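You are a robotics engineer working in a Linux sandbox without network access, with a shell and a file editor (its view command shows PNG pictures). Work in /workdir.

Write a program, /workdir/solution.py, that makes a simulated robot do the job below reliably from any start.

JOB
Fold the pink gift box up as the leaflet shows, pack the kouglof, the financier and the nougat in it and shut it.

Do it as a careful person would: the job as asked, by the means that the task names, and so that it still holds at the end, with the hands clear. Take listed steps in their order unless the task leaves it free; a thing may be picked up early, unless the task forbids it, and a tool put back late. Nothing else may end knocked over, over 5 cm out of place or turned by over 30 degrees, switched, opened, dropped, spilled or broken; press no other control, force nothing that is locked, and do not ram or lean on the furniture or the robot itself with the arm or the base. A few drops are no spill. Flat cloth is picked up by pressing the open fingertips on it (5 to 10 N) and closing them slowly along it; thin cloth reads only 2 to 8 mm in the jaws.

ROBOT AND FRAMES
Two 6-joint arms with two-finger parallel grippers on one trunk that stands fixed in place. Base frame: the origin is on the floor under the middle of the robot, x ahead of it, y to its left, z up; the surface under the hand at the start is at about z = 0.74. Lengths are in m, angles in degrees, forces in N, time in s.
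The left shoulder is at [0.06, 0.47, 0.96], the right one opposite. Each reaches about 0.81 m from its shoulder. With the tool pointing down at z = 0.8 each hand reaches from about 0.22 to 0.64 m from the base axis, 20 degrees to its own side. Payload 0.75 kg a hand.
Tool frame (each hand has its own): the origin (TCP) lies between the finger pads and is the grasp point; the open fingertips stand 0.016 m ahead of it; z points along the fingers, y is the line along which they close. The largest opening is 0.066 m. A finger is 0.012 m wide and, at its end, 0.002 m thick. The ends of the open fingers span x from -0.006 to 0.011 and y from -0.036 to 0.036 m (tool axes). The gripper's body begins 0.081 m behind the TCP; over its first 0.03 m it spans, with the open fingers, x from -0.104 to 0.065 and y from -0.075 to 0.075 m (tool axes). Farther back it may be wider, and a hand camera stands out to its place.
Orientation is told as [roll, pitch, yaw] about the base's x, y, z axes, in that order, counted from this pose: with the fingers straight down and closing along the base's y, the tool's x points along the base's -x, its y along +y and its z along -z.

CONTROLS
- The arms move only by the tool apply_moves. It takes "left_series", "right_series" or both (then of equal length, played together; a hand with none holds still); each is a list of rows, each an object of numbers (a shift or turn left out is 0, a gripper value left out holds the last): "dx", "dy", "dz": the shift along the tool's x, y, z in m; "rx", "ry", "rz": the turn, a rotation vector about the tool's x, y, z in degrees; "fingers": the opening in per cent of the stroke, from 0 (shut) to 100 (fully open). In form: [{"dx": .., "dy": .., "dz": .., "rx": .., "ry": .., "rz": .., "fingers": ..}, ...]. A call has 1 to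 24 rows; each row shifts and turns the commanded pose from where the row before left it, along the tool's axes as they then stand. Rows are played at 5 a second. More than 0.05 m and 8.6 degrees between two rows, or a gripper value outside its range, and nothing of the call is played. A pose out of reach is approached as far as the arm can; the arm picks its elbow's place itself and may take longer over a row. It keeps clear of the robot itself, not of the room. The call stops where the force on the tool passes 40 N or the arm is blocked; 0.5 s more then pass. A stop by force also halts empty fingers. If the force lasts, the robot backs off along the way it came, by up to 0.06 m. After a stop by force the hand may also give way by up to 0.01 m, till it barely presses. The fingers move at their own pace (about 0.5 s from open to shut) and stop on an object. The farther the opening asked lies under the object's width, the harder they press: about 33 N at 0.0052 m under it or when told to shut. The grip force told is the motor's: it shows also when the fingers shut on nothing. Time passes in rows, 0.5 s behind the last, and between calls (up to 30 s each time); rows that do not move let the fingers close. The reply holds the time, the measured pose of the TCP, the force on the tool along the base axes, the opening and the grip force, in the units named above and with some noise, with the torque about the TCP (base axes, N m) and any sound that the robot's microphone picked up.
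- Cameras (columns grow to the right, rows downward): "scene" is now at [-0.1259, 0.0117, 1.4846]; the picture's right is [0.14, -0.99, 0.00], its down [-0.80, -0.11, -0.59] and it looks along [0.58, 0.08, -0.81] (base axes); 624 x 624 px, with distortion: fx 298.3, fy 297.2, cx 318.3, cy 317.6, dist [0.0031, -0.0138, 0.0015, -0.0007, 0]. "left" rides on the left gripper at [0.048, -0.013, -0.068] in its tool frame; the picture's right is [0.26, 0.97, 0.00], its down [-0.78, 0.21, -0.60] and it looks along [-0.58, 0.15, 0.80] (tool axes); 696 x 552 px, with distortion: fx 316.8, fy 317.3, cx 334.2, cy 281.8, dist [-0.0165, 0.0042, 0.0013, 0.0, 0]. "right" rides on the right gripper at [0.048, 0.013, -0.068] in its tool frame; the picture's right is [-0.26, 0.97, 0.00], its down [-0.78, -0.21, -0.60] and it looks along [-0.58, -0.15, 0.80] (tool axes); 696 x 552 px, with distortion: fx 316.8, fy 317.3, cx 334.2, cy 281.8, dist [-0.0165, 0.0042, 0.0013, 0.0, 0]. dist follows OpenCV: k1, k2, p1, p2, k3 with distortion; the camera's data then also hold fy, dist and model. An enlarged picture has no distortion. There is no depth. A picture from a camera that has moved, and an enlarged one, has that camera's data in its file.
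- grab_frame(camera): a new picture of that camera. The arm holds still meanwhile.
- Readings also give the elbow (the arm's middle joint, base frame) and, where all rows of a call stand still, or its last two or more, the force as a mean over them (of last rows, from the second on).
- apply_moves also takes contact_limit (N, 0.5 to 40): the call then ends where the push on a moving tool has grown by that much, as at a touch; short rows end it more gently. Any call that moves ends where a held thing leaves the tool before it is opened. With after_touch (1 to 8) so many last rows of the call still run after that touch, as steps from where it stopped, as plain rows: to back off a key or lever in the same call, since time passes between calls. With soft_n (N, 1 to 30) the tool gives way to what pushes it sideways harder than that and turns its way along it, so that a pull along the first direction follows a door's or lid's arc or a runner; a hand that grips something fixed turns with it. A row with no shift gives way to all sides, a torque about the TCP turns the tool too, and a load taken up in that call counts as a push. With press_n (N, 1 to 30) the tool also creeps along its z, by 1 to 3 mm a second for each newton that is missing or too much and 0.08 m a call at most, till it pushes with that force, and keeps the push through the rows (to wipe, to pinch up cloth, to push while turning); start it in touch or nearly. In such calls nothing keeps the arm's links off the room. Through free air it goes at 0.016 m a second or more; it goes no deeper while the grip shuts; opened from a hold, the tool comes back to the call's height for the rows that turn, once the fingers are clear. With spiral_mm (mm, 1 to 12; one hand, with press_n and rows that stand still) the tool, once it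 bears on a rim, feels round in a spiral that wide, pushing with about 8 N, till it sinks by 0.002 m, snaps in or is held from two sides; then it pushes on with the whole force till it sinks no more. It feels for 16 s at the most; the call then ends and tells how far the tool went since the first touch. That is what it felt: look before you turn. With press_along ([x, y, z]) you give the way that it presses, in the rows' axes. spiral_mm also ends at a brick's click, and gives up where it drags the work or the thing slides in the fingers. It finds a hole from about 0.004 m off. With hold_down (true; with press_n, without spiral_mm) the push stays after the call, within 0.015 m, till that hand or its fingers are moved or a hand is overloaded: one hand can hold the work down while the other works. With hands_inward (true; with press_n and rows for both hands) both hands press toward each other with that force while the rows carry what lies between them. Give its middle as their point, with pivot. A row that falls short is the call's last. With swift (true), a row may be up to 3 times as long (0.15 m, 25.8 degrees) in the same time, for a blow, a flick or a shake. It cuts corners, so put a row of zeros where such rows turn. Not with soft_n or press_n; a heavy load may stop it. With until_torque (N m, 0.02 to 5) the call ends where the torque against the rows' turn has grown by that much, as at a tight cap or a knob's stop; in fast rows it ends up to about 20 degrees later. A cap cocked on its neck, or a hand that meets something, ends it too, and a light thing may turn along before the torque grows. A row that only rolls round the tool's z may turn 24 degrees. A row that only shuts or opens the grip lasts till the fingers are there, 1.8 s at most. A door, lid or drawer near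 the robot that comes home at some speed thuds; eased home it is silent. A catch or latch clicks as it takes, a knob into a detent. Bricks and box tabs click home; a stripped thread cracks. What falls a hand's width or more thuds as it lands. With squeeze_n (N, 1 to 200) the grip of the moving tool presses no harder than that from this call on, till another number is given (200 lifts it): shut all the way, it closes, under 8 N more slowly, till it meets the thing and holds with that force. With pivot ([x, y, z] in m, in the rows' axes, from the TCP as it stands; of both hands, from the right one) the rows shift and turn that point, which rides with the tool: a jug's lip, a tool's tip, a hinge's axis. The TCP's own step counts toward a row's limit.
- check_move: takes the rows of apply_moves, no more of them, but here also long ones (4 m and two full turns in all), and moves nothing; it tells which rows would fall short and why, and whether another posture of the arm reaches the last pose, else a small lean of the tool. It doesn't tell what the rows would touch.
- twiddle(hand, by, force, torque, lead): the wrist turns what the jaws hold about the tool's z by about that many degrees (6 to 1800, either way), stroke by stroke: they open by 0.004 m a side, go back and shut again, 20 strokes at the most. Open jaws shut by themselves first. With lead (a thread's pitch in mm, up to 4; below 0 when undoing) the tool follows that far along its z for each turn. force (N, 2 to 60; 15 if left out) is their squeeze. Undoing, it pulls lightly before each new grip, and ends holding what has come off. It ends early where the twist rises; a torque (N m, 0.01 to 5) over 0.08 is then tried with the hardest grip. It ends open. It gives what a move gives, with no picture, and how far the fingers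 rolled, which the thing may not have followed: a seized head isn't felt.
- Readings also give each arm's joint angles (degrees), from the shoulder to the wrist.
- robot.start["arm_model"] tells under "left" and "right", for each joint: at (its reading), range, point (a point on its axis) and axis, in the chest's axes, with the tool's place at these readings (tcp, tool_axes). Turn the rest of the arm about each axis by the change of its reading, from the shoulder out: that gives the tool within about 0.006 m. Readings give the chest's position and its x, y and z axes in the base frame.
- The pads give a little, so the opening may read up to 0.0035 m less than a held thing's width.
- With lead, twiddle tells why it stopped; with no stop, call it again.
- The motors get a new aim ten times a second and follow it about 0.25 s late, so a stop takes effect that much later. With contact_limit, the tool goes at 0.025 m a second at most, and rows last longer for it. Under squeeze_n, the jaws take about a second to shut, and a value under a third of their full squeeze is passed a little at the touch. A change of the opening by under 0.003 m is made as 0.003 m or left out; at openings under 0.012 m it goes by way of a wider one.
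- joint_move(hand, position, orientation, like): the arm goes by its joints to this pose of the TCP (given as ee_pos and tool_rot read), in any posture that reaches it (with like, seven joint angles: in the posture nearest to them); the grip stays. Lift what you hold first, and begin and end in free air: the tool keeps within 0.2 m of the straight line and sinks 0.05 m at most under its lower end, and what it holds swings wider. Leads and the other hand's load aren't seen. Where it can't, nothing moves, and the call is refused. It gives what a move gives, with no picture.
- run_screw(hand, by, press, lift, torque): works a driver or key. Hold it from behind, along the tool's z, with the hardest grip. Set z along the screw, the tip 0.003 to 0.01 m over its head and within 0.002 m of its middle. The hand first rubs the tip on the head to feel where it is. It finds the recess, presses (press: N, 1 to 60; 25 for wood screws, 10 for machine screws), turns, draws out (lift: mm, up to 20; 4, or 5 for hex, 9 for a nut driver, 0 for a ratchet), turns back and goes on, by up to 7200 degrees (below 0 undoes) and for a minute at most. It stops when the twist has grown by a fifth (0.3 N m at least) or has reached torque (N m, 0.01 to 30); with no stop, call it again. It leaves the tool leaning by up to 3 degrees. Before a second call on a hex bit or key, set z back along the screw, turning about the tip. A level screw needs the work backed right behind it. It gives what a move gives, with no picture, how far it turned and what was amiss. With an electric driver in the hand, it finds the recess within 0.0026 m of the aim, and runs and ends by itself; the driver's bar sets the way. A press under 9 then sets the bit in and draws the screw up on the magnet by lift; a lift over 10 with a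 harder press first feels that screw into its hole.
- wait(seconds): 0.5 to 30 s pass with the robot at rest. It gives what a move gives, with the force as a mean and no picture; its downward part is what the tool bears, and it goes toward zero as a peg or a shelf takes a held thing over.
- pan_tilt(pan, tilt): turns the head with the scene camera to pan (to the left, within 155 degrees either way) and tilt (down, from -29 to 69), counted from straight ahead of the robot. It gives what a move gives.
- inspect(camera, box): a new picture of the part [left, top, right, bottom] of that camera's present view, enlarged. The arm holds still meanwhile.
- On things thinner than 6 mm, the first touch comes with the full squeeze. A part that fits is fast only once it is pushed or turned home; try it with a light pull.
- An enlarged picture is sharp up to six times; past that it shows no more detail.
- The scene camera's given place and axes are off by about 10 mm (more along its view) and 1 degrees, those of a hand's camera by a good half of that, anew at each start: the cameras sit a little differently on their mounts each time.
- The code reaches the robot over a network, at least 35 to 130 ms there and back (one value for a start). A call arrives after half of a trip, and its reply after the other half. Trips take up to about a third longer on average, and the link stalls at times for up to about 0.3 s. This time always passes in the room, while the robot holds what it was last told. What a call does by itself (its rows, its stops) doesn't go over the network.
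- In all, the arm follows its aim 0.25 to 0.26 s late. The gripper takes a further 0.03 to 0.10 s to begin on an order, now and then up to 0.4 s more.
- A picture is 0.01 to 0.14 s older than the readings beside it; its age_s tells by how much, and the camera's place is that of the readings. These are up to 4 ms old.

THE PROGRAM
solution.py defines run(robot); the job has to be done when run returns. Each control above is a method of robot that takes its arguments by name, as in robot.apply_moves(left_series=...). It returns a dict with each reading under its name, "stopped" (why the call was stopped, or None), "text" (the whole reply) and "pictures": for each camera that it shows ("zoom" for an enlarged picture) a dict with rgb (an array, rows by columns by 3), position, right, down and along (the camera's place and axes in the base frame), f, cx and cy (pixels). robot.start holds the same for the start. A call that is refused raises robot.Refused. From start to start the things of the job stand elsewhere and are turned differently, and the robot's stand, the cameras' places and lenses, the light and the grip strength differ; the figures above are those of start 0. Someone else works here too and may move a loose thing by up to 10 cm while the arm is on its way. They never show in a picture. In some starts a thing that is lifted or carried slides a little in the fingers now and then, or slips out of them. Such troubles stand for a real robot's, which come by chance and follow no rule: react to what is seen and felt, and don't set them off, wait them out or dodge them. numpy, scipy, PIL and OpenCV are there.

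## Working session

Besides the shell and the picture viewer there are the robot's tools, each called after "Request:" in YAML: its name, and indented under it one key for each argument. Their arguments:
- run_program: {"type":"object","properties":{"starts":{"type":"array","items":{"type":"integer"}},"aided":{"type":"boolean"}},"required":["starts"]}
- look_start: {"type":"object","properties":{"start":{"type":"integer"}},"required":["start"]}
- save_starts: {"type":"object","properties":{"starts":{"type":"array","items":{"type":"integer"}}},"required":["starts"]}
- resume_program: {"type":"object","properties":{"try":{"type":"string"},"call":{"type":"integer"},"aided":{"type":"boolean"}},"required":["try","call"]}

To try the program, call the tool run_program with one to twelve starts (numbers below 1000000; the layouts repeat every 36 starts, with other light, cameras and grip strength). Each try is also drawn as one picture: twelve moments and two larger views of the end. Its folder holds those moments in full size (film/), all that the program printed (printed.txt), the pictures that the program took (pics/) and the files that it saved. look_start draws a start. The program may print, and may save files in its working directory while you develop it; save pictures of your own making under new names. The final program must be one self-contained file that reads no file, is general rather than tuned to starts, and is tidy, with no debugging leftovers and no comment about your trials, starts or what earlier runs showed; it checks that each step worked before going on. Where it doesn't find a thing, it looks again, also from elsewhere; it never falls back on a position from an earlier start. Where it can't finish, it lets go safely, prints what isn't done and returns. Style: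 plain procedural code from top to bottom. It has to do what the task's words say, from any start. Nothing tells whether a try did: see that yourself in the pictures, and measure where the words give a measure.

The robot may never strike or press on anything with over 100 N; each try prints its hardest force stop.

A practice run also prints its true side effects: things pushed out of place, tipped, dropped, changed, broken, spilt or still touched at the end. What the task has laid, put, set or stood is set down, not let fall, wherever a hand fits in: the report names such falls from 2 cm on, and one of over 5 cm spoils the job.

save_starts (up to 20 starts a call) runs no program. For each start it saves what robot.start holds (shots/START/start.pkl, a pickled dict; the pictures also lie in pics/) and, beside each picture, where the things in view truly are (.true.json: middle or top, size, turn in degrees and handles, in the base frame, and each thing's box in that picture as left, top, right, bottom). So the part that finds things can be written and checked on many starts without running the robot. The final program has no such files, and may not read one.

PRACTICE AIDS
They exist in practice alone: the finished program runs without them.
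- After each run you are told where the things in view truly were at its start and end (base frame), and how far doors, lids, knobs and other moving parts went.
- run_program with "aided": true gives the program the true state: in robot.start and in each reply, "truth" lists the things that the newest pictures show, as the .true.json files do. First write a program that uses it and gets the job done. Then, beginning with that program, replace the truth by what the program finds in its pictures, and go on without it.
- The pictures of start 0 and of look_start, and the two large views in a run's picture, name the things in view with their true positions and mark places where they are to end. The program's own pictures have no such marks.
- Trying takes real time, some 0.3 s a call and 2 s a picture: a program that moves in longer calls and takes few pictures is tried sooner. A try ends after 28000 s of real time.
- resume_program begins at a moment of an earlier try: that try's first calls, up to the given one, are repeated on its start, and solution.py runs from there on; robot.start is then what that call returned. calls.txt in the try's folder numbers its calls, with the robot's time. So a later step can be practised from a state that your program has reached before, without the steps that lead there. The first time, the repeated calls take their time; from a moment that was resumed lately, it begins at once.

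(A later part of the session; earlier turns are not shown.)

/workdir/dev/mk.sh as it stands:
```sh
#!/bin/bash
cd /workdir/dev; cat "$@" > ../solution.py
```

View /tmp/m.png

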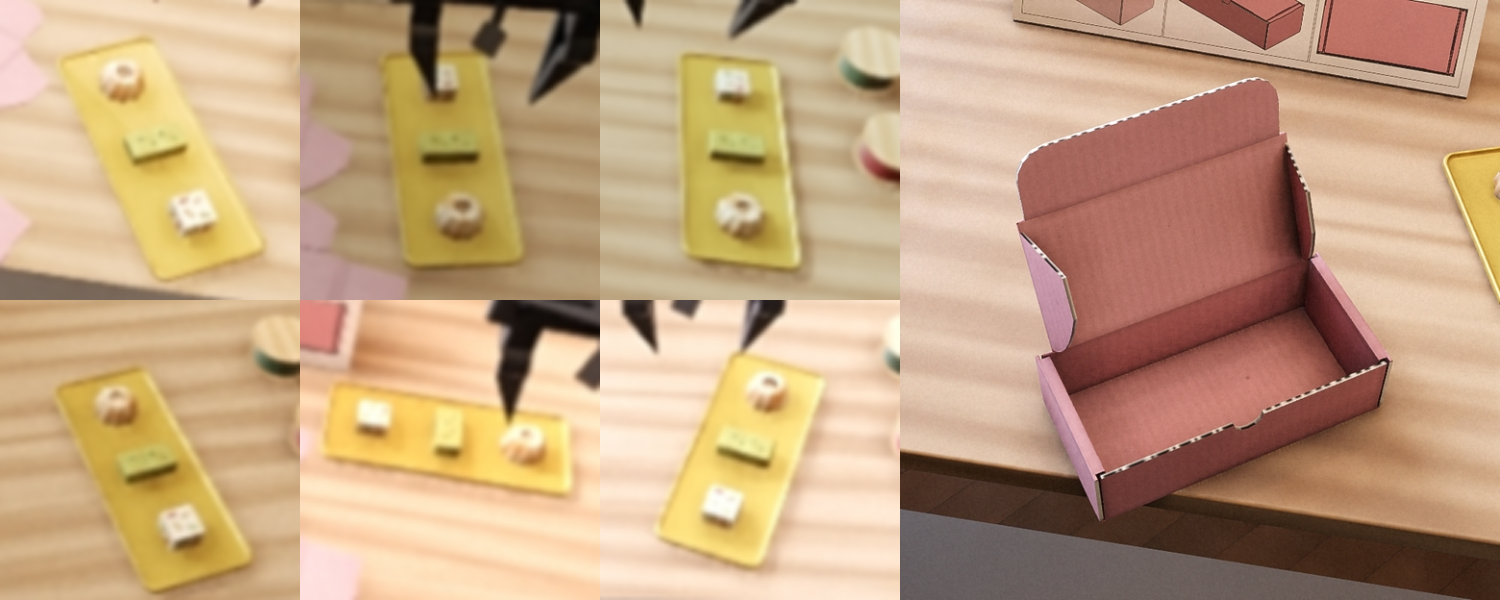

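```bash
cd /workdir/runs; for r in 040 049 051 053; do echo "== $r"; sed -n '/^RESUME/,$p' ${r}_start8/solution.py | tail -n +2 | cut -c1-220 | grep -v "except\|finally\|try:" | head -24; grep -v "scoop\| tip " ${r}_start8/printed.txt | cut -c1-120 | tail -7; done
```

```text
== 040
P3=['back','lid','flap']
def lid_key(w,back,lid,opening,tip=0,share=1,out=0):
    f=7.5*(springback(back)-0.93*springback(lid))/57.8*share
    p=chain_point((57.8,back),(83+out,lid))+polar(1.5*tip,back+lid-90)
    return w(p,back+lid,opening,tip,polar(f,back+90))
def run(robot):
        restore(robot); look(); hand='left'
        press('right',at(150,0,CARD),stance(-20,40,(0,-1,0)),22)
        press('left',at(-60,60,CARD),stance(200,15,(0,-1,0)),22)
        drag(HANDS,325,195,-64); let_go('left'); let_go('right'); look()
        press('right',at(85,-20,CARD),stance(-15,46,(0,-1,0)),25); look(); tell('right'); mark('h')
        w=crease_frame('back',-20,(-1,0,0))
        scoop(hand,w,157.5,51.8,42); look(); mark('s')
        f0=20 if DRY else state.box['flap']
        if f0<10: return
        w=crease_frame('back',0,(-1,0,0))
        e=chain_point((157.5,0),(51.8,f0))
        move(hand,w((e[0]+10,45),78,OPEN,1),w((e[0]+10,4),78,OPEN,1)); settle(hand)
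        move(hand,w((e[0]+8,0),78,OPEN,1),w((e[0]-4,0),78,OPEN,1,(-2,0)),step=4)
        def hooked(s):
            el=78-25*s
            return w(chain_point((57.8,28*s),(99.7,20*s),(51.8,f0+6*s))-polar(e[1]+8*s,el),el,OPEN,1,(-2,0.5))
        for lo in(0,.5):
            move(hand,*[hooked(lo+s/20) for s in range(1,11)]); st(hand,w,P3,lo+.5)
     e 86.0 m 17.3 Fz 20.0 z 2.9
     e 86.5 m 12.8 Fz 12.4 z 2.6
     e 87.0 m 12.3 Fz 12.9 z 2.2
     e 87.5 m 9.8 Fz 13.1 z 1.9
     e 88.0 m -16.6 Fz 13.8 z 2.0
#94 seen (323 195 -63.5) q 0.68 158 | true (316 193 -64.0) flap 6
MARK s call 94 clock 155.1 real 124
== 049
def run(robot):
        restore(robot); hand='left'
        move(hand,key(at(-100,130,260),here(hand).pose[1],0)); play({hand:swing(hand,key(at(-100,20,260),stance(-90,5,(-1,0,0)),0))})
        hold_floor('left',-85,0,22); lean('right',22); peek('pressed',keep=False)
        drag(HANDS,395,250,-108); let_go('left',60,40); let_go('right',80,60); play({'right':swing('right',park_key('right'))}); look('s2'); mark('s2')
        tip_up('left',lambda:crease_frame('right outer',-28,(0,-1,0),16),'right inner',65,55.8)
        move('left',key(at(170,-60,110),here('left').pose[1]),key(at(-170,-60,110),here('left').pose[1]))
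        tip_up('left',lambda:crease_frame('left outer',-28,(0,-1,0),16),'left inner',65,55.8); mark('strips')
        tip_up('left',lambda:crease_frame('front',-95,(-1,0,0),16),'front',0,57.3,36); mark('fs')
        hold_floor('right',135,0,25,36); fold_front(); look(); mark('front')
        let_go('right',80,20); hold_floor('left',-80,5); look(); mark('hl')
        for wall in('front','back'): fold_ear('right',wall); look()
        mark('ears')
        raise_side('right'); look(); mark('raised')
#148 pressed (315 193 -63.0) back 86, lid -24, flap 14, lbe -21, rbe -21
#151  (388 248 -103.0) back 78, lid -24, flap 14, lbe -21, rbe -21
#153  (389 246 -106.0) back 78, lid -24, flap 14, lbe -21, rbe -21
#159 s2 (389 245 -106.0) back 78, lid -24, flap 14, lbe -21, rbe -21
MARK s2 call 159 clock 259.1 real 104
#182  (394 248 -107.0) back 78, lid -24, flap 14, lbe -21, rbe -21, ri 20
TROUBLE a move was stopped: stopped in row 4 (left hand): the force on the tool passed its limit at 40 N (the readings a
== 051
def run(robot):
        restore(robot); hand='left'
        look()
        move('left',key(at(170,-60,110),here('left').pose[1]),key(at(-170,-60,110),here('left').pose[1]))
        tip_up('left',lambda:crease_frame('left outer',-28,(0,-1,0),16),'left inner',65,55.8); mark('strips')
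        tip_up('left',lambda:crease_frame('front',-95,(-1,0,0),16),'front',0,57.3,36); mark('fs')
        hold_floor('right',135,0,25,36); fold_front(); look(); mark('front')
        let_go('right',80,20); hold_floor('left',-80,5); look(); mark('hl')
        for wall in('front','back'): fold_ear('right',wall); look()
        mark('ears')
        raise_side('right'); look(); mark('raised')
#292 right front ear (478 215 -119.0) front 32, back 82, lid -25, flap 14, lbe -21, li 20, rfe 16, rbe -21, ri 20
#295  (478 215 -119.0) front 32, back 82, lid -25, flap 14, lbe -21, li 20, rfe 16, rbe -21, ri 20
#304 right back ear (478 215 -119.0) front 32, back 73, lid -25, flap 14, lbe -21, li 20, rfe 16, rbe 160, ri 20
#307  (478 215 -119.0) front 32, back 73, lid -25, flap 14, lbe -21, li 20, rfe 16, rbe 95, ri 20
MARK ears call 307 clock 487.4 real 368
#331  (478 215 -119.0) front 26, back 73, lid -25, flap 14, lbe -21, li 20, rfe 16, rbe 95, ro 18, ri 44
MARK raised call 331 clock 514.0 real 416
== 053
def run(robot):
        restore(robot)
        travel('right',park_key('right')); lean('left',17); drag(['left'],355,125,0); let_go('left',60,20); look('s4'); mark('s4')
        hold_floor('left',-65,0,22,(-90,180,-135),(8,14,20),(0,180)); roll_over('right'); look(); mark('rolled')
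        let_go('left',60,20); hold_floor('right',30,0,25,(0,-45,-90),(8,14,20,26),(180,0,-90,90)); look(); mark('hr')
        for wall in('front','back'): fold_ear('left',wall); look()
        mark('lears'); raise_side('left'); look(); mark('lraised')
        roll_over('left'); look(); let_go('right',60,20); mark('tray')
#337  (356 130 -101.0) front 79, back 75, lid -25, flap 14, lfe -14, lbe -21, li 20, rfe 91, rbe 83, ro 36, ri 38
#339  (351 126 -101.0) front 79, back 75, lid -25, flap 14, lfe -14, lbe -21, li 20, rfe 91, rbe 83, ro 36, ri 38
#342 s4 (350 127 -101.0) front 79, back 75, lid -25, flap 14, lfe -14, lbe -21, li 20, rfe 91, rbe 83, ro 36, ri 38
MARK s4 call 342 clock 536.9 real 261
TROUBLE a move was stopped: stopped in row 2 (right hand): the held thing left the tool; the commanded pose is now the m
```

```bash
cd /workdir/src; wc -l *.py; cat mk.sh; cat a_base.py
```

```text
   299 a_base.py
   311 b_see.py
   111 c_cal.py
    36 chk.py
    99 cz_room.py
   110 d_ops.py
    16 data.py
    84 dbg.py
    37 dry.py
   340 e_fold.py
   113 f_pack.py
    37 fmap.py
    22 lay.py
    13 o1.py
    27 o2.py
    12 o3.py
     9 o4.py
     9 o5.py
     6 o6.py
     4 off.py
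    16 remark.py
    24 smap.py
    17 t1.py
    34 t10.py
    20 t11.py
    10 t12.py
    10 t13.py
     7 t14.py
    44 t15.py
    12 t16.py
    21 t17.py
    15 t18.py
     7 t19.py
    39 t2.py
    25 t3.py
    45 t4.py
    35 t5.py
    27 t6.py
    29 t7.py
    17 t8.py
    29 t9.py
    11 v1.py
    12 v2.py
    13 v3.py
    16 v4.py
    14 v5.py
    10 v6.py
     6 v7.py
  2260 total
#!/bin/bash
# mk.sh [-r RUNDIR MARK] files...
cd /workdir/src
R="RESUME = None"
if [ "$1" = "-r" ]; then case $3 in c[0-9]*) python3 remark.py $2 ${3#c};; esac; d=$(ls -d /workdir/runs/$2* | head -1); R="RESUME = '$(cat $d/mark_$3.txt)'"; grep "MARK $3 " $d/printed.txt || true; shift 3; fi
{ cat [a-c]_*.py cz_room.py; cat $(ls [d-y]_*.py 2>/dev/null) /dev/null; cat dbg.py; echo "$R"; cat "$@"; } > ../solution.py
python3 -m py_compile ../solution.py
"""Fold the pink gift box, pack the three cakes in it and shut it.

Lengths are in mm, angles in degrees, forces in N.  A pose is a pair: the point
midway between the fingertips, and the tool's axes as the columns of a matrix.
The box frame has u to the right along the box, v toward the lid and z up.
"""
import itertools
import math
import re
from types import SimpleNamespace

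import cv2
import numpy as np
from scipy.optimize import least_squares
from scipy.spatial.transform import Rotation

X, Y, Z = np.eye(3)
HANDS = {"left": 1, "right": -1}
TABLE = 740.0
CARD = 3.0

state = SimpleNamespace(carrying=False)


class Trouble(Exception):
    """A step did not go as planned."""


# ---------------------------------------------------------------- geometry

def vec(*values):
    return np.array(values, float)


def unit(v):
    return np.asarray(v, float) / np.linalg.norm(v)


def sin(angle):
    return math.sin(math.radians(angle))


def cos(angle):
    return math.cos(math.radians(angle))


def wrap(angle, period=360):
    return (angle + period / 2) % period - period / 2


def turn(axis, angle):
    """Rotation about a unit axis."""
    return cv2.Rodrigues(np.asarray(axis, float) * math.radians(angle))[0]


def rotation_vector(matrix):
    return Rotation.from_matrix(matrix).as_rotvec(degrees=True)


def tool_axes(shaft, closing):
    """Tool axes for a hand that stands along `shaft` from its tips and closes along `closing`."""
    z = -unit(shaft)
    y = unit(closing - z * (closing @ z))
    return np.column_stack([np.cross(y, z), y, z])


def direction(azimuth, tilt):
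    """Unit vector that leans by `tilt` from the vertical toward `azimuth`."""
    return vec(sin(tilt) * cos(azimuth), sin(tilt) * sin(azimuth), cos(tilt))


# ---------------------------------------------------------------- arm model

UPPER_ARM, ELBOW_SET, FOREARM = math.hypot(300, 60), math.degrees(math.atan2(60, 300)), 300.0
WRIST_TO_TIPS = vec(3.5, 0, 215.7)
TCP_TO_TIPS = vec(3.5, 0, 16)
FLANGE = np.array([[0, 0, 1.0], [0, 1, 0], [-1, 0, 0]])
TOOL_DOWN = np.diag([-1.0, 1, -1])
JOINT_LOW = vec(-170, -100, 8, -165, 4, -172)
JOINT_HIGH = vec(170, 68, 172, 165, 123, 172)
STIFFNESS = vec(1500, 5300, 3500, 1000, 1200, 500)  # N mm per degree
FRICTION = vec(0.2, 0.5, 0.4, 0.15, 0.1, 0.3)       # degrees by which a moving joint trails
OPEN = 66.0


def shoulder(hand):
    return vec(60, 470 * HANDS[hand], 960)


def chain(hand, q):
    """Pose of the tool, and a point on and the direction of each joint's axis."""
    side, base = HANDS[hand], shoulder(hand)
    waist = turn(Z, -side * q[0])
    elbow = base + waist @ turn(Y, q[1] + ELBOW_SET) @ Z * UPPER_ARM
    forearm = waist @ turn(Y, q[1] + q[2] - 90)
    wrist = elbow + forearm[:, 0] * FOREARM
    rolled = forearm @ turn(X, -side * q[3])
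    bent = rolled @ turn(Y, q[4])
    axes = bent @ turn(X, -side * q[5]) @ FLANGE
    pivots = np.array([base, base, elbow, wrist, wrist, wrist])
    lines = np.array([-side * Z, waist[:, 1], waist[:, 1], -side * forearm[:, 0], rolled[:, 1], -side * bent[:, 0]])
    return (wrist + axes @ WRIST_TO_TIPS, axes), pivots, lines


def forward(hand, q):
    return chain(hand, q)[0]


def inverse(hand, pose):
    """Joint angles for a pose; NaN where the arm is too short."""
    side = HANDS[hand]
    wrist = pose[0] - pose[1] @ WRIST_TO_TIPS - shoulder(hand)
    cosine = (wrist @ wrist - UPPER_ARM ** 2 - FOREARM ** 2) / (2 * UPPER_ARM * FOREARM)
    if cosine > 1:
        return np.full(6, np.nan)
    azimuth, bend = math.degrees(math.atan2(wrist[1], wrist[0])), math.degrees(math.acos(cosine))
    lean = math.degrees(math.atan2(math.hypot(*wrist[:2]), wrist[2])
                        - math.atan2(FOREARM * sin(bend), UPPER_ARM + FOREARM * cosine))
    m = (turn(Z, azimuth) @ turn(Y, lean + bend - 90)).T @ pose[1] @ FLANGE.T
    roll, pitch, spin = np.degrees([math.atan2(m[1, 0], -m[2, 0]), math.acos(np.clip(m[0, 0], -1, 1)),
                                    math.atan2(m[0, 1], m[0, 2])])
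    return vec(-side * azimuth, lean - ELBOW_SET, bend + ELBOW_SET, -side * roll, pitch, -side * spin)


def reachable(hand, pose, margin=0.0):
    q = inverse(hand, pose) - state.arms[hand].offset
    return bool(np.all((q > JOINT_LOW + margin) & (q < JOINT_HIGH - margin)))


# ---------------------------------------------------------------- motion

def call(name, **arguments):
    reply = getattr(state.robot, name)(**arguments)
    if "left_ee_pos" in reply:
        state.reading = reply
    return reply


def read_pose(hand):
    axes = Rotation.from_euler("xyz", state.reading[hand + "_tool_rot"], degrees=True).as_matrix() @ TOOL_DOWN
    return 1000 * np.array(state.reading[hand + "_ee_pos"]) + axes @ TCP_TO_TIPS, axes


def read_joints(hand):
    return inverse(hand, read_pose(hand))


def actual(hand):
    """Where the tool really is: the readings corrected by the calibration."""
    return forward(hand, read_joints(hand) + state.arms[hand].offset)


def force(hand):
    return np.array(state.reading[hand + "_ft_force"])


def gap(hand):
    return 1000 * state.reading[hand + "_finger_gap"]


def new_arm(hand):
    """offset: true minus read joint angles; sag: read minus commanded; way: each joint's last direction."""
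    return SimpleNamespace(offset=np.zeros(6), sag=np.zeros(6), way=np.zeros(6), command=read_pose(hand),
                           aim=read_pose(hand), joints=read_joints(hand), push=np.zeros(3), opening=OPEN)


def key(point, axes, opening=None, push=(0, 0, 0)):
    """A waypoint: a pose, the opening there, and the force that the tips are to exert there."""
    return SimpleNamespace(pose=(np.asarray(point, float), axes), opening=opening, push=np.asarray(push, float))


def between(a, b, share):
    twist = rotation_vector(a[1].T @ b[1])
    return a[0] + (b[0] - a[0]) * share, a[1] @ turn(twist, share)


def distance(a, b, step, angle):
    """The number of rows that it takes from pose a to pose b."""
    return max(np.linalg.norm(b[0] - a[0]) / step, np.linalg.norm(rotation_vector(a[1].T @ b[1])) / angle)


def interpolate(hand, keys, step, angle):
    arm = state.arms[hand]
    last, rows = key(*arm.aim, arm.opening, arm.push), []
    for k in keys:
        opening = last.opening if k.opening is None else k.opening
        count = max(1, math.ceil(max(distance(last.pose, k.pose, step, angle), abs(opening - last.opening) / 25,
                                     np.linalg.norm(k.push - last.push) / 5) - 1e-6))
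        for share in np.arange(1, count + 1) / count:
            rows.append(key(*between(last.pose, k.pose, share), last.opening + (opening - last.opening) * share,
                            last.push + (k.push - last.push) * share))
        last = rows[-1]
    return rows


def compensate(hand, row):
    """The pose to command so that the soft, sticky joints come to this row and exert its force."""
    arm = state.arms[hand]
    if not reachable(hand, row.pose):
        raise Trouble("the %s arm does not reach %s" % (hand, np.round(row.pose[0])))
    q = inverse(hand, row.pose)
    _, pivots, lines = chain(hand, q)
    give = np.cross(lines, row.pose[0] - pivots) @ row.push / STIFFNESS
    change = q - arm.joints + give - getattr(arm, "give", 0)
    arm.way = np.clip(arm.way + change / 0.06, -1, 1)
    arm.joints, arm.give, arm.aim, arm.push, arm.opening = q, give, row.pose, row.push, row.opening
    return forward(hand, q - arm.offset - arm.sag + arm.way * FRICTION + give)


def series(hand, commands):
    arm, rows = state.arms[hand], []
    for (point, axes), opening in commands:
        start, frame = arm.command
        shift = frame.T @ (point - start - (axes - frame) @ TCP_TO_TIPS) / 1000
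        values = [*shift, *rotation_vector(frame.T @ axes), np.clip(100 * opening / OPEN, 0, 100)]
        rows.append(dict(zip(("dx", "dy", "dz", "rx", "ry", "rz", "fingers"), map(float, values))))
        arm.command = point, axes
    return rows


def in_short_steps(commands):
    """The commands, each a pose and an opening for each hand, with more between those that lie too far apart."""
    last, result = {hand: state.arms[hand].command for hand in commands[0]}, []
    for command in commands:
        parts = max(1, math.ceil(max(distance(last[hand], pose, 46, 8.2) for hand, (pose, _) in command.items())))
        result += [{hand: (between(last[hand], pose, part / parts), opening) for hand, (pose, opening) in command.items()}
                   for part in range(1, parts + 1)]
        last = {hand: pose for hand, (pose, _) in command.items()}
    return result


def resume_from_here(hand):
    arm = state.arms[hand]
    arm.command, arm.aim, arm.push, arm.give = read_pose(hand), actual(hand), np.zeros(3), 0
    arm.joints, arm.way = inverse(hand, arm.aim), np.zeros(6)


def play(paths, **options):
    """Play rows, given for one hand or both, in calls of at most 24."""
    for hand, rows in paths.items():
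        for row in rows:
            if not reachable(hand, row.pose):
                raise Trouble("the %s arm does not reach %s" % (hand, np.round(row.pose[0])))
    queue = [{hand: (compensate(hand, row), row.opening) for hand, rows in paths.items() for row in rows[i:i + 1] or rows[-1:]}
             for i in range(max(map(len, paths.values())))]
    while queue:
        queue = in_short_steps(queue)
        idle = {hand: (arm.command, arm.opening) for hand, arm in state.arms.items()}
        rows = {hand + "_series": series(hand, [command[hand] for command in queue[:24]]) for hand in queue[0]}
        stopped = call("apply_moves", **rows, **options)["stopped"]
        if not stopped:
            queue = queue[24:]
            continue
        row = re.search(r"row (\d+).*held thing left", stopped)
        if state.carrying or not row:
            for hand in HANDS:
                resume_from_here(hand)
            raise Trouble("a move was stopped: " + stopped)
        # Card that slides off a finger is no mishap: both hands take up their commands again.
        for hand, arm in state.arms.items():
            arm.command = read_pose(hand)
        queue = [{**idle, **command} for command in queue[int(row.group(1)) - 1:]]


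def move(hand, *keys, step=30.0, angle=7.0, **options):
    """Go through waypoints on straight lines, by at most `step` and `angle` a row."""
    play({hand: interpolate(hand, keys, step, angle)}, **options)


def joint_rows(hand, first, last):
    """Rows that go from one waypoint to another by the joints, which is safe from the wrist's limits."""
    start, end = inverse(hand, first.pose), inverse(hand, last.pose)
    probes = [forward(hand, start + (end - start) * share) for share in np.linspace(0, 1, 9)]
    count = math.ceil(8 * max(distance(a, b, 36, 7.2) for a, b in zip(probes, probes[1:])) - 1e-3)
    opening = state.arms[hand].opening if last.opening is None else last.opening
    return [key(*forward(hand, start + (end - start) * i / count), opening) for i in range(1, count + 1)]


def here(hand):
    arm = state.arms[hand]
    return key(*arm.aim, arm.opening)


def swing(hand, goal):
    if not reachable(hand, goal.pose):
        raise Trouble("the %s arm does not reach %s" % (hand, np.round(goal.pose[0])))
    return joint_rows(hand, here(hand), goal) or [goal]


def settle(hand, tolerance=1.2):
    """In free air: learn how the joints sag here, and make up for it."""
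    arm = state.arms[hand]
    for _ in range(3):
        if np.linalg.norm(actual(hand)[0] - arm.aim[0]) < tolerance:
            return
        reached = read_joints(hand) + arm.offset
        arm.sag = arm.sag + reached - arm.joints
        arm.joints = reached
        play({hand: [key(*arm.aim, arm.opening)] * 2})
```

```bash
cd /workdir/src; cat b_see.py
```

```text
# ---------------------------------------------------------------- box model

def panel_table():
    """Each panel's parent, a point on its hinge, the way it points and its outline, on the flat blank."""
    def mirrored(half):
        return half + [(-u, v) for u, v in reversed(half)]

    panels = {
        "floor": (None, (0, 0), (0, 1), mirrored([(108.2, -51.5), (108.2, 51.5)])),
        "front": ("floor", (0, -51.5), (0, -1),
                  mirrored([(4, -98.6), (9, -102.5), (11, -108.8), (105.3, -108.8), (105.3, -51.5)])),
        "back": ("floor", (0, 51.5), (0, 1), mirrored([(105.3, 51.5), (105.3, 109.3)])),
        "lid": ("back", (0, 109.3), (0, 1), mirrored([(97.3, 109.3), (97.3, 209)])),
        "flap": ("lid", (0, 209), (0, 1),
                 mirrored([(92.2, 209), (92.2, 238), (89.5, 249), (82, 257.5), (70, 260.8)])),
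    }
    ear = [(105.3, 54.3), (148.5, 54.3), (152.5, 58), (152.5, 91), (127.3, 105.2), (105.3, 106.7)]
    wing = [(97.3, 111.5), (105, 113), (117, 119.5), (130, 132.5), (145.7, 154.5), (145.7, 185.5), (97.3, 202)]
    for side, s in (("left", -1), ("right", 1)):
        for name, parent, hinge, outline in (
                ("front ear", "front", 105.3, [(u, -v) for u, v in reversed(ear)]),
                ("back ear", "back", 105.3, ear),
                ("wing", "lid", 97.3, wing),
                ("outer", "floor", 108.2, [(108.2, -52.5), (166.3, -52.5), (166.3, 52.5), (108.2, 52.5)]),
                ("top", side + " outer", 166.3, [(166.3, -48.5), (173.2, -48.5), (173.2, 48.5), (166.3, 48.5)]),
                ("inner", side + " top", 173.2, [(173.2, -48.3), (229, -46), (229, -9.5), (231.5, -9.5),
                                                 (231.5, 9.5), (229, 9.5), (229, 46), (173.2, 48.3)])):
            panels[side + " " + name] = (parent, (s * hinge, 0), (s, 0), [(s * u, v) for u, v in outline[::s]])
    return {name: SimpleNamespace(parent=parent, hinge=vec(*hinge, CARD / 2), outward=vec(*outward, 0),
                                  outline=np.array([(u, v, CARD / 2) for u, v in outline]))
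            for name, (parent, hinge, outward, outline) in panels.items()}


PANELS = panel_table()
HINGES = list(PANELS)[1:]


def placements(box):
    """For each panel, the rotation and shift that take it from the flat blank into the room."""
    placed = {"floor": (turn(Z, box["yaw"]), vec(box["x"], box["y"], TABLE))}
    for name in HINGES:
        panel = PANELS[name]
        axes, shift = placed[panel.parent]
        fold = turn(vec(panel.outward[1], -panel.outward[0], 0), box[name])
        placed[name] = axes @ fold, shift + axes @ (panel.hinge - fold @ panel.hinge)
    return placed


def flat_box(x, y, yaw):
    return {"x": x, "y": y, "yaw": yaw, **dict.fromkeys(HINGES, 0.0)}


def corners(box):
    return [PANELS[name].outline @ axes.T + shift for name, (axes, shift) in placements(box).items()]


def at(u, v, z):
    """A point of the box frame, in the room."""
    return vec(state.box["x"], state.box["y"], TABLE) + along(u, v, z)


def along(u, v, z):
    """A direction of the box frame, in the room."""
    return turn(Z, state.box["yaw"]) @ vec(u, v, z)


def silhouette(outlines, shape):
    mask = np.zeros(shape[:2], np.uint8)
    for outline in outlines:
        cv2.fillPoly(mask, [np.round(outline * 8).astype(np.int32)], 1, shift=3)
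    return mask


PANEL_MAPS = np.array([silhouette([2 * panel.outline[:, :2] + 540], (1080, 1080)) for panel in PANELS.values()], bool)


def on_panel(number, points):
    """Whether points of the flat blank lie on a panel."""
    cells = np.clip(np.round(2 * points[..., :2] + 540), 0, 1079).astype(int)
    return PANEL_MAPS[number, cells[..., 1], cells[..., 0]]


def border_samples(spacing=5.0):
    """Points on the panels' borders: their panel's number, place and outward direction on the flat blank."""
    samples = []
    for number, panel in enumerate(PANELS.values()):
        for a, b in zip(panel.outline, np.roll(panel.outline, -1, axis=0)):
            count, normal = int(np.linalg.norm(b - a) / spacing), unit(np.cross(b - a, Z))
            normal *= -1 if on_panel(number, (a + b) / 2 + normal) else 1
            samples += [(number, *(a + (b - a) * (i + 0.5) / count), *normal) for i in range(count)]
    samples = np.array(samples)
    return samples[:, 0].astype(int), samples[:, 1:4], samples[:, 4:]


BORDER_PANEL, BORDER_POINT, BORDER_NORMAL = border_samples()
BORDER_CUT = ~np.any([on_panel(number, BORDER_POINT + BORDER_NORMAL) for number in range(len(PANELS))], axis=0)


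def stacked(box):
    return [np.array(part) for part in zip(*placements(box).values())]


def border(box, eye, chosen=slice(None)):
    """Border points on the faces that look toward `eye`, with the outward direction and the face's normal at each."""
    axes, shifts = (part[BORDER_PANEL[chosen]] for part in stacked(box))
    points = np.einsum("nij,nj->ni", axes, BORDER_POINT[chosen]) + shifts
    faces = axes[:, :, 2] * np.sign(np.sum((eye - points) * axes[:, :, 2], axis=1, keepdims=True))
    return points + faces * CARD / 2, np.einsum("nij,nj->ni", axes, BORDER_NORMAL[chosen]), faces


def first_hit(box, eye, points):
    """The share of the way from the eye to each point at which the line of sight meets the card."""
    axes, shifts = stacked(box)
    origins, rays = np.einsum("pi,pij->pj", eye - shifts, axes)[:, None], (points - eye) @ axes
    shares = (CARD / 2 - origins[..., 2]) / (rays[..., 2] + 1e-9)
    hits = on_panel(np.arange(len(axes))[:, None], origins + rays * shares[..., None])
    return np.where(hits, shares, np.inf).min(0)


# ---------------------------------------------------------------- pictures

def colour_maps(rgb):
    """For each pixel: how surely it is the card's pink, and whether it is the robot's grey."""
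    red, green, blue = np.moveaxis(np.log(rgb + 8), -1, 0)
    tint = blue - green + 0.75 * (red - green)
    wood = tint[(rgb[..., 0] > 0.6 * np.percentile(rgb[..., 0], 90)) & (tint > -0.28)]
    contrast = np.clip((262 - rgb[..., 1]) / 45, 0.3, 1)
    level = (np.percentile(wood, 12) + 0.02) * contrast if wood.size else 0
    grey = (red - blue < np.interp(rgb[..., 0], (70, 130), (0.36, 0.05))) & (rgb[..., 1] < 215)
    return np.dstack([np.clip((tint - level - 0.05 * contrast) / (0.13 * contrast), 0, 1) * ~grey, grey]).astype(np.float32)


def as_view(picture, camera):
    """A picture with its lens and told place; for a hand's camera also its place in the tool."""
    left, _, right = np.linalg.svd(np.array([picture["right"], picture["down"], picture["along"]]).T)
    rgb = cv2.GaussianBlur(picture["rgb"].astype(np.float32), (0, 0), 0.7)
    view = SimpleNamespace(camera=camera, rgb=rgb, colours=colour_maps(rgb), told=(1000 * np.array(picture["position"]), left @ right),
                           focal=vec(picture["f"], picture.get("fy", picture["f"])),
                           centre=vec(picture["cx"], picture["cy"]), dist=picture.get("dist", [0] * 5))
    if camera in HANDS:
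        point, axes = read_pose(camera)
        view.joints = read_joints(camera)
        view.told = axes.T @ (view.told[0] - point), axes.T @ view.told[1]
    view.pose = camera_pose(view)
    return view


def camera_pose(view, mount=None, offset=None):
    mount = state.mounts[view.camera] if mount is None else mount
    point, axes = view.told[0] + view.told[1] @ mount[3:], view.told[1] @ turn(mount[:3], 1)
    if view.camera not in HANDS:
        return point, axes
    tips, tool = forward(view.camera, view.joints + (state.arms[view.camera].offset if offset is None else offset))
    return tips + tool @ point, tool @ axes


def project(view, points, pose=None):
    origin, axes = pose or view.pose
    local = (points - origin) @ axes
    x, y = np.moveaxis(np.clip(local[..., :2] / np.maximum(local[..., 2:], 1), -1.8, 1.8), -1, 0)
    k1, k2, p1, p2, k3 = view.dist
    r2 = np.minimum(x * x + y * y, 2.4)
    gain = 1 + k1 * r2 + k2 * r2 ** 2 + k3 * r2 ** 3
    return view.centre + view.focal * np.stack([x * gain + 2 * p1 * x * y + p2 * (r2 + 2 * x * x),
                                                y * gain + p1 * (r2 + 2 * y * y) + 2 * p2 * x * y], -1)


def sample(image, pixels):
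    pixels = pixels.astype(np.float32)
    return cv2.remap(image, pixels[..., 0], pixels[..., 1], cv2.INTER_LINEAR, borderMode=cv2.BORDER_CONSTANT)


def photograph(camera):
    return as_view(call("grab_frame", camera=camera)["pictures"][camera], camera)


def close_up(points, margin=25):
    """An enlarged picture of the head camera that holds these points."""
    pixels = project(state.overview, np.asarray(points))
    low, high = pixels.min(0), pixels.max(0)
    size = state.overview.rgb.shape[0]
    half = int(min(max(52, (high - low).max() / 2 + margin / 3), size / 2 - 1))
    u, v = np.clip((low + high) / 2, half, size - half).astype(int).tolist()
    reply = call("inspect", camera="scene", box=[u - half, v - half, u + half, v + half])
    return as_view(reply["pictures"]["zoom"], "scene")


def search(view, box, reach, turns, cell=4.0):
    """The shift and turn on the table that lay the box's silhouette best on the pink in a picture."""
    eye, size = view.pose[0], int(310 / cell)
    span = int(reach / cell) + size
    grid = np.arange(-span, span + 1) * cell
    gx, gy = np.meshgrid(box["x"] + grid, box["y"] + grid)
    pixels = project(view, np.dstack([gx, gy, np.full_like(gx, TABLE + CARD)]))
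    score = sample(2 * view.colours[..., 0] + view.colours[..., 1] - 1, pixels)
    found = []
    for yaw in box["yaw"] + np.asarray(turns):
        shadows = [eye[:2] + (c[:, :2] - eye[:2]) * (eye[2] - TABLE - CARD) / (eye[2] - c[:, 2:])
                   for c in corners({**box, "yaw": yaw})]
        inside = silhouette([(s - (box["x"], box["y"])) / cell + size for s in shadows], (2 * size + 1,) * 2)
        around = cv2.dilate(inside, np.ones((13, 13), np.uint8))
        template = 2 * inside.astype(np.float32) - around
        _, best, _, (i, j) = cv2.minMaxLoc(cv2.matchTemplate(score, template, cv2.TM_CCORR))
        found.append((best / around.sum(), grid[i + size], grid[j + size], yaw))
    quality, dx, dy, yaw = max(found)
    return {**box, "x": box["x"] + dx, "y": box["y"] + dy, "yaw": yaw}, quality


def expected_edges(view, box, pose=None):
    """Where the pink should be seen to end, at the table or at a cut face: sample numbers, pixels and normals."""
    pose = pose or view.pose
    points, outward, faces = border(box, pose[0])
    sight = (pose[0] - points) / np.linalg.norm(pose[0] - points, axis=1, keepdims=True)
    across = np.cross(sight, np.cross(outward, faces))
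    across *= np.sign(np.sum(across * outward, axis=1, keepdims=True)) / np.linalg.norm(across, axis=1, keepdims=True)
    inner, near, far = first_hit(box, pose[0], np.r_[points - 2 * outward, points + 3 * across, points + 6 * across]).reshape(3, -1)
    cut_face = BORDER_CUT & (np.sum(outward * sight, axis=1) > 0.45) & (near > 1)
    chosen = np.flatnonzero((inner > 1) & (np.sum(faces * sight, axis=1) > 0.12) & (cut_face | np.isinf(near) & np.isinf(far)))
    pixels = project(view, points[chosen], pose)
    tangents = project(view, (points + np.cross(outward, faces))[chosen], pose) - pixels
    normals = tangents[:, ::-1] * (1, -1) / (np.linalg.norm(tangents, axis=1, keepdims=True) + 1e-9)
    normals *= np.sign(np.sum(normals * (project(view, (points + across)[chosen], pose) - pixels), axis=1, keepdims=True))
    return chosen, pixels, normals


def edge_profiles(view, pixels, normals, reach):
    """Offsets along the normals, how clearly the pink ends at each, and whether the robot is in the way there."""
    offsets = np.arange(-reach - 3, reach + 3.1, 0.5)
    if not len(pixels):
        return offsets[6:-6], *np.zeros((2, 0, len(offsets) - 12))
    pink, grey = np.moveaxis(sample(view.colours, pixels[:, None] + normals[:, None] * offsets[:, None]), -1, 0)
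    hidden = np.minimum(grey[:, 9:-3], grey[:, 12:])
    strength = (pink[:, :-12] + pink[:, 3:-9] + pink[:, 5:-7] - pink[:, 7:-5] - 2 * pink[:, 9:-3]) / 3
    return offsets[6:-6], np.maximum(strength, 0) * (1 - hidden), hidden


def find_edges(view, box, reach, pose=None):
    """Where the pink ends near its expected edges: sample numbers, pixels and normals."""
    chosen, pixels, normals = expected_edges(view, box, pose)
    offsets, strength, _ = edge_profiles(view, pixels, normals, reach)
    best = np.argmax(strength - 0.3 * np.abs(offsets) / reach, axis=1)
    weights = np.maximum(strength - 0.3, 0) ** 2 * (np.abs(offsets - offsets[best, None]) < 2.2)
    found = weights.max(1) > 0.02
    shifts = weights[found] @ offsets / weights[found].sum(1)
    return chosen[found], pixels[found] + normals[found] * shifts[:, None], normals[found]


def agreement(view, box, reach=2):
    """The expected edges that the picture bears out, less a share of those that it belies."""
    _, strength, hidden = edge_profiles(view, *expected_edges(view, box)[1:], reach)
    return np.sum(strength.max(1, initial=0) - 0.35 * (1 - hidden.max(1, initial=0)))


def edge_errors(view, box, edges, pose=None):
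    pose = pose or view.pose
    chosen, pixels, normals = edges
    return np.sum((project(view, border(box, pose[0], chosen)[0], pose) - pixels) * normals, axis=1)


def robust_fit(errors, spread, noise, guess=0):
    """Parameters, near zero by `spread`, that make the errors small; outliers count little."""
    def residuals(x):
        e = errors(x * spread) / noise
        return np.r_[np.sign(e) * np.sqrt(np.log1p(e * e)), x]

    return least_squares(residuals, guess / spread, max_nfev=10, xtol=1e-3).x * spread


def fit_box(view, box, spreads, reaches=(14, 7, 4, 3)):
    """Fit the named entries of the box to a picture; also tell which border samples agree."""
    names, spread, start = list(spreads), vec(*spreads.values()), dict(box)

    def changed(x):
        return {**start, **{name: start[name] + d for name, d in zip(names, x)}}

    x = np.zeros(len(names))
    for reach in reaches:
        edges = find_edges(view, changed(x), reach)
        if len(edges[0]) < 12:
            return start, []
        x = robust_fit(lambda x: edge_errors(view, changed(x), edges), spread, max(1.0, reach / 4), x)
    return changed(x), edges[0][np.abs(edge_errors(view, changed(x), edges)) < 1.5]


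def read_box(view, box, loose):
    """The box as a picture shows it.  The hinges named in `loose` may be anywhere within their ranges."""
    spreads = {"x": 6, "y": 6, "yaw": 3, **{name: 1.5 for name in HINGES if abs(box[name]) > 1.5}}
    box = fit_box(view, box, {"x": 6, "y": 6, "yaw": 3}, (14, 7))[0]
    for name, (low, high) in loose.items():
        box = max(({**box, name: angle} for angle in np.arange(low, high + 1, 1.5)),
                  key=lambda b: agreement(view, b) - abs(b[name] - box[name]) / 40)
    return fit_box(view, box, {**spreads, **dict.fromkeys(loose, 4)}, (8, 4, 3))


def fit_camera(view, box, reaches):
    """The camera's pose as the flat blank's outline tells it, and the edges that tell so."""
    pose = view.pose
    for reach in reaches:
        edges = find_edges(view, box, reach, pose)
        if len(edges[0]) < 30:
            return None

        def changed(x, start=pose):
            return start[0] + x[3:], start[1] @ turn(x[:3], 1)

        pose = changed(robust_fit(lambda x: edge_errors(view, box, edges, changed(x)), vec(3, 3, 3, 15, 15, 15),
                                  max(0.7, reach / 5)))
    good = np.abs(edge_errors(view, box, edges, pose)) < 1.5
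    return tuple(part[good] for part in edges) if good.sum() > max(30, 0.6 * len(good)) else None
```

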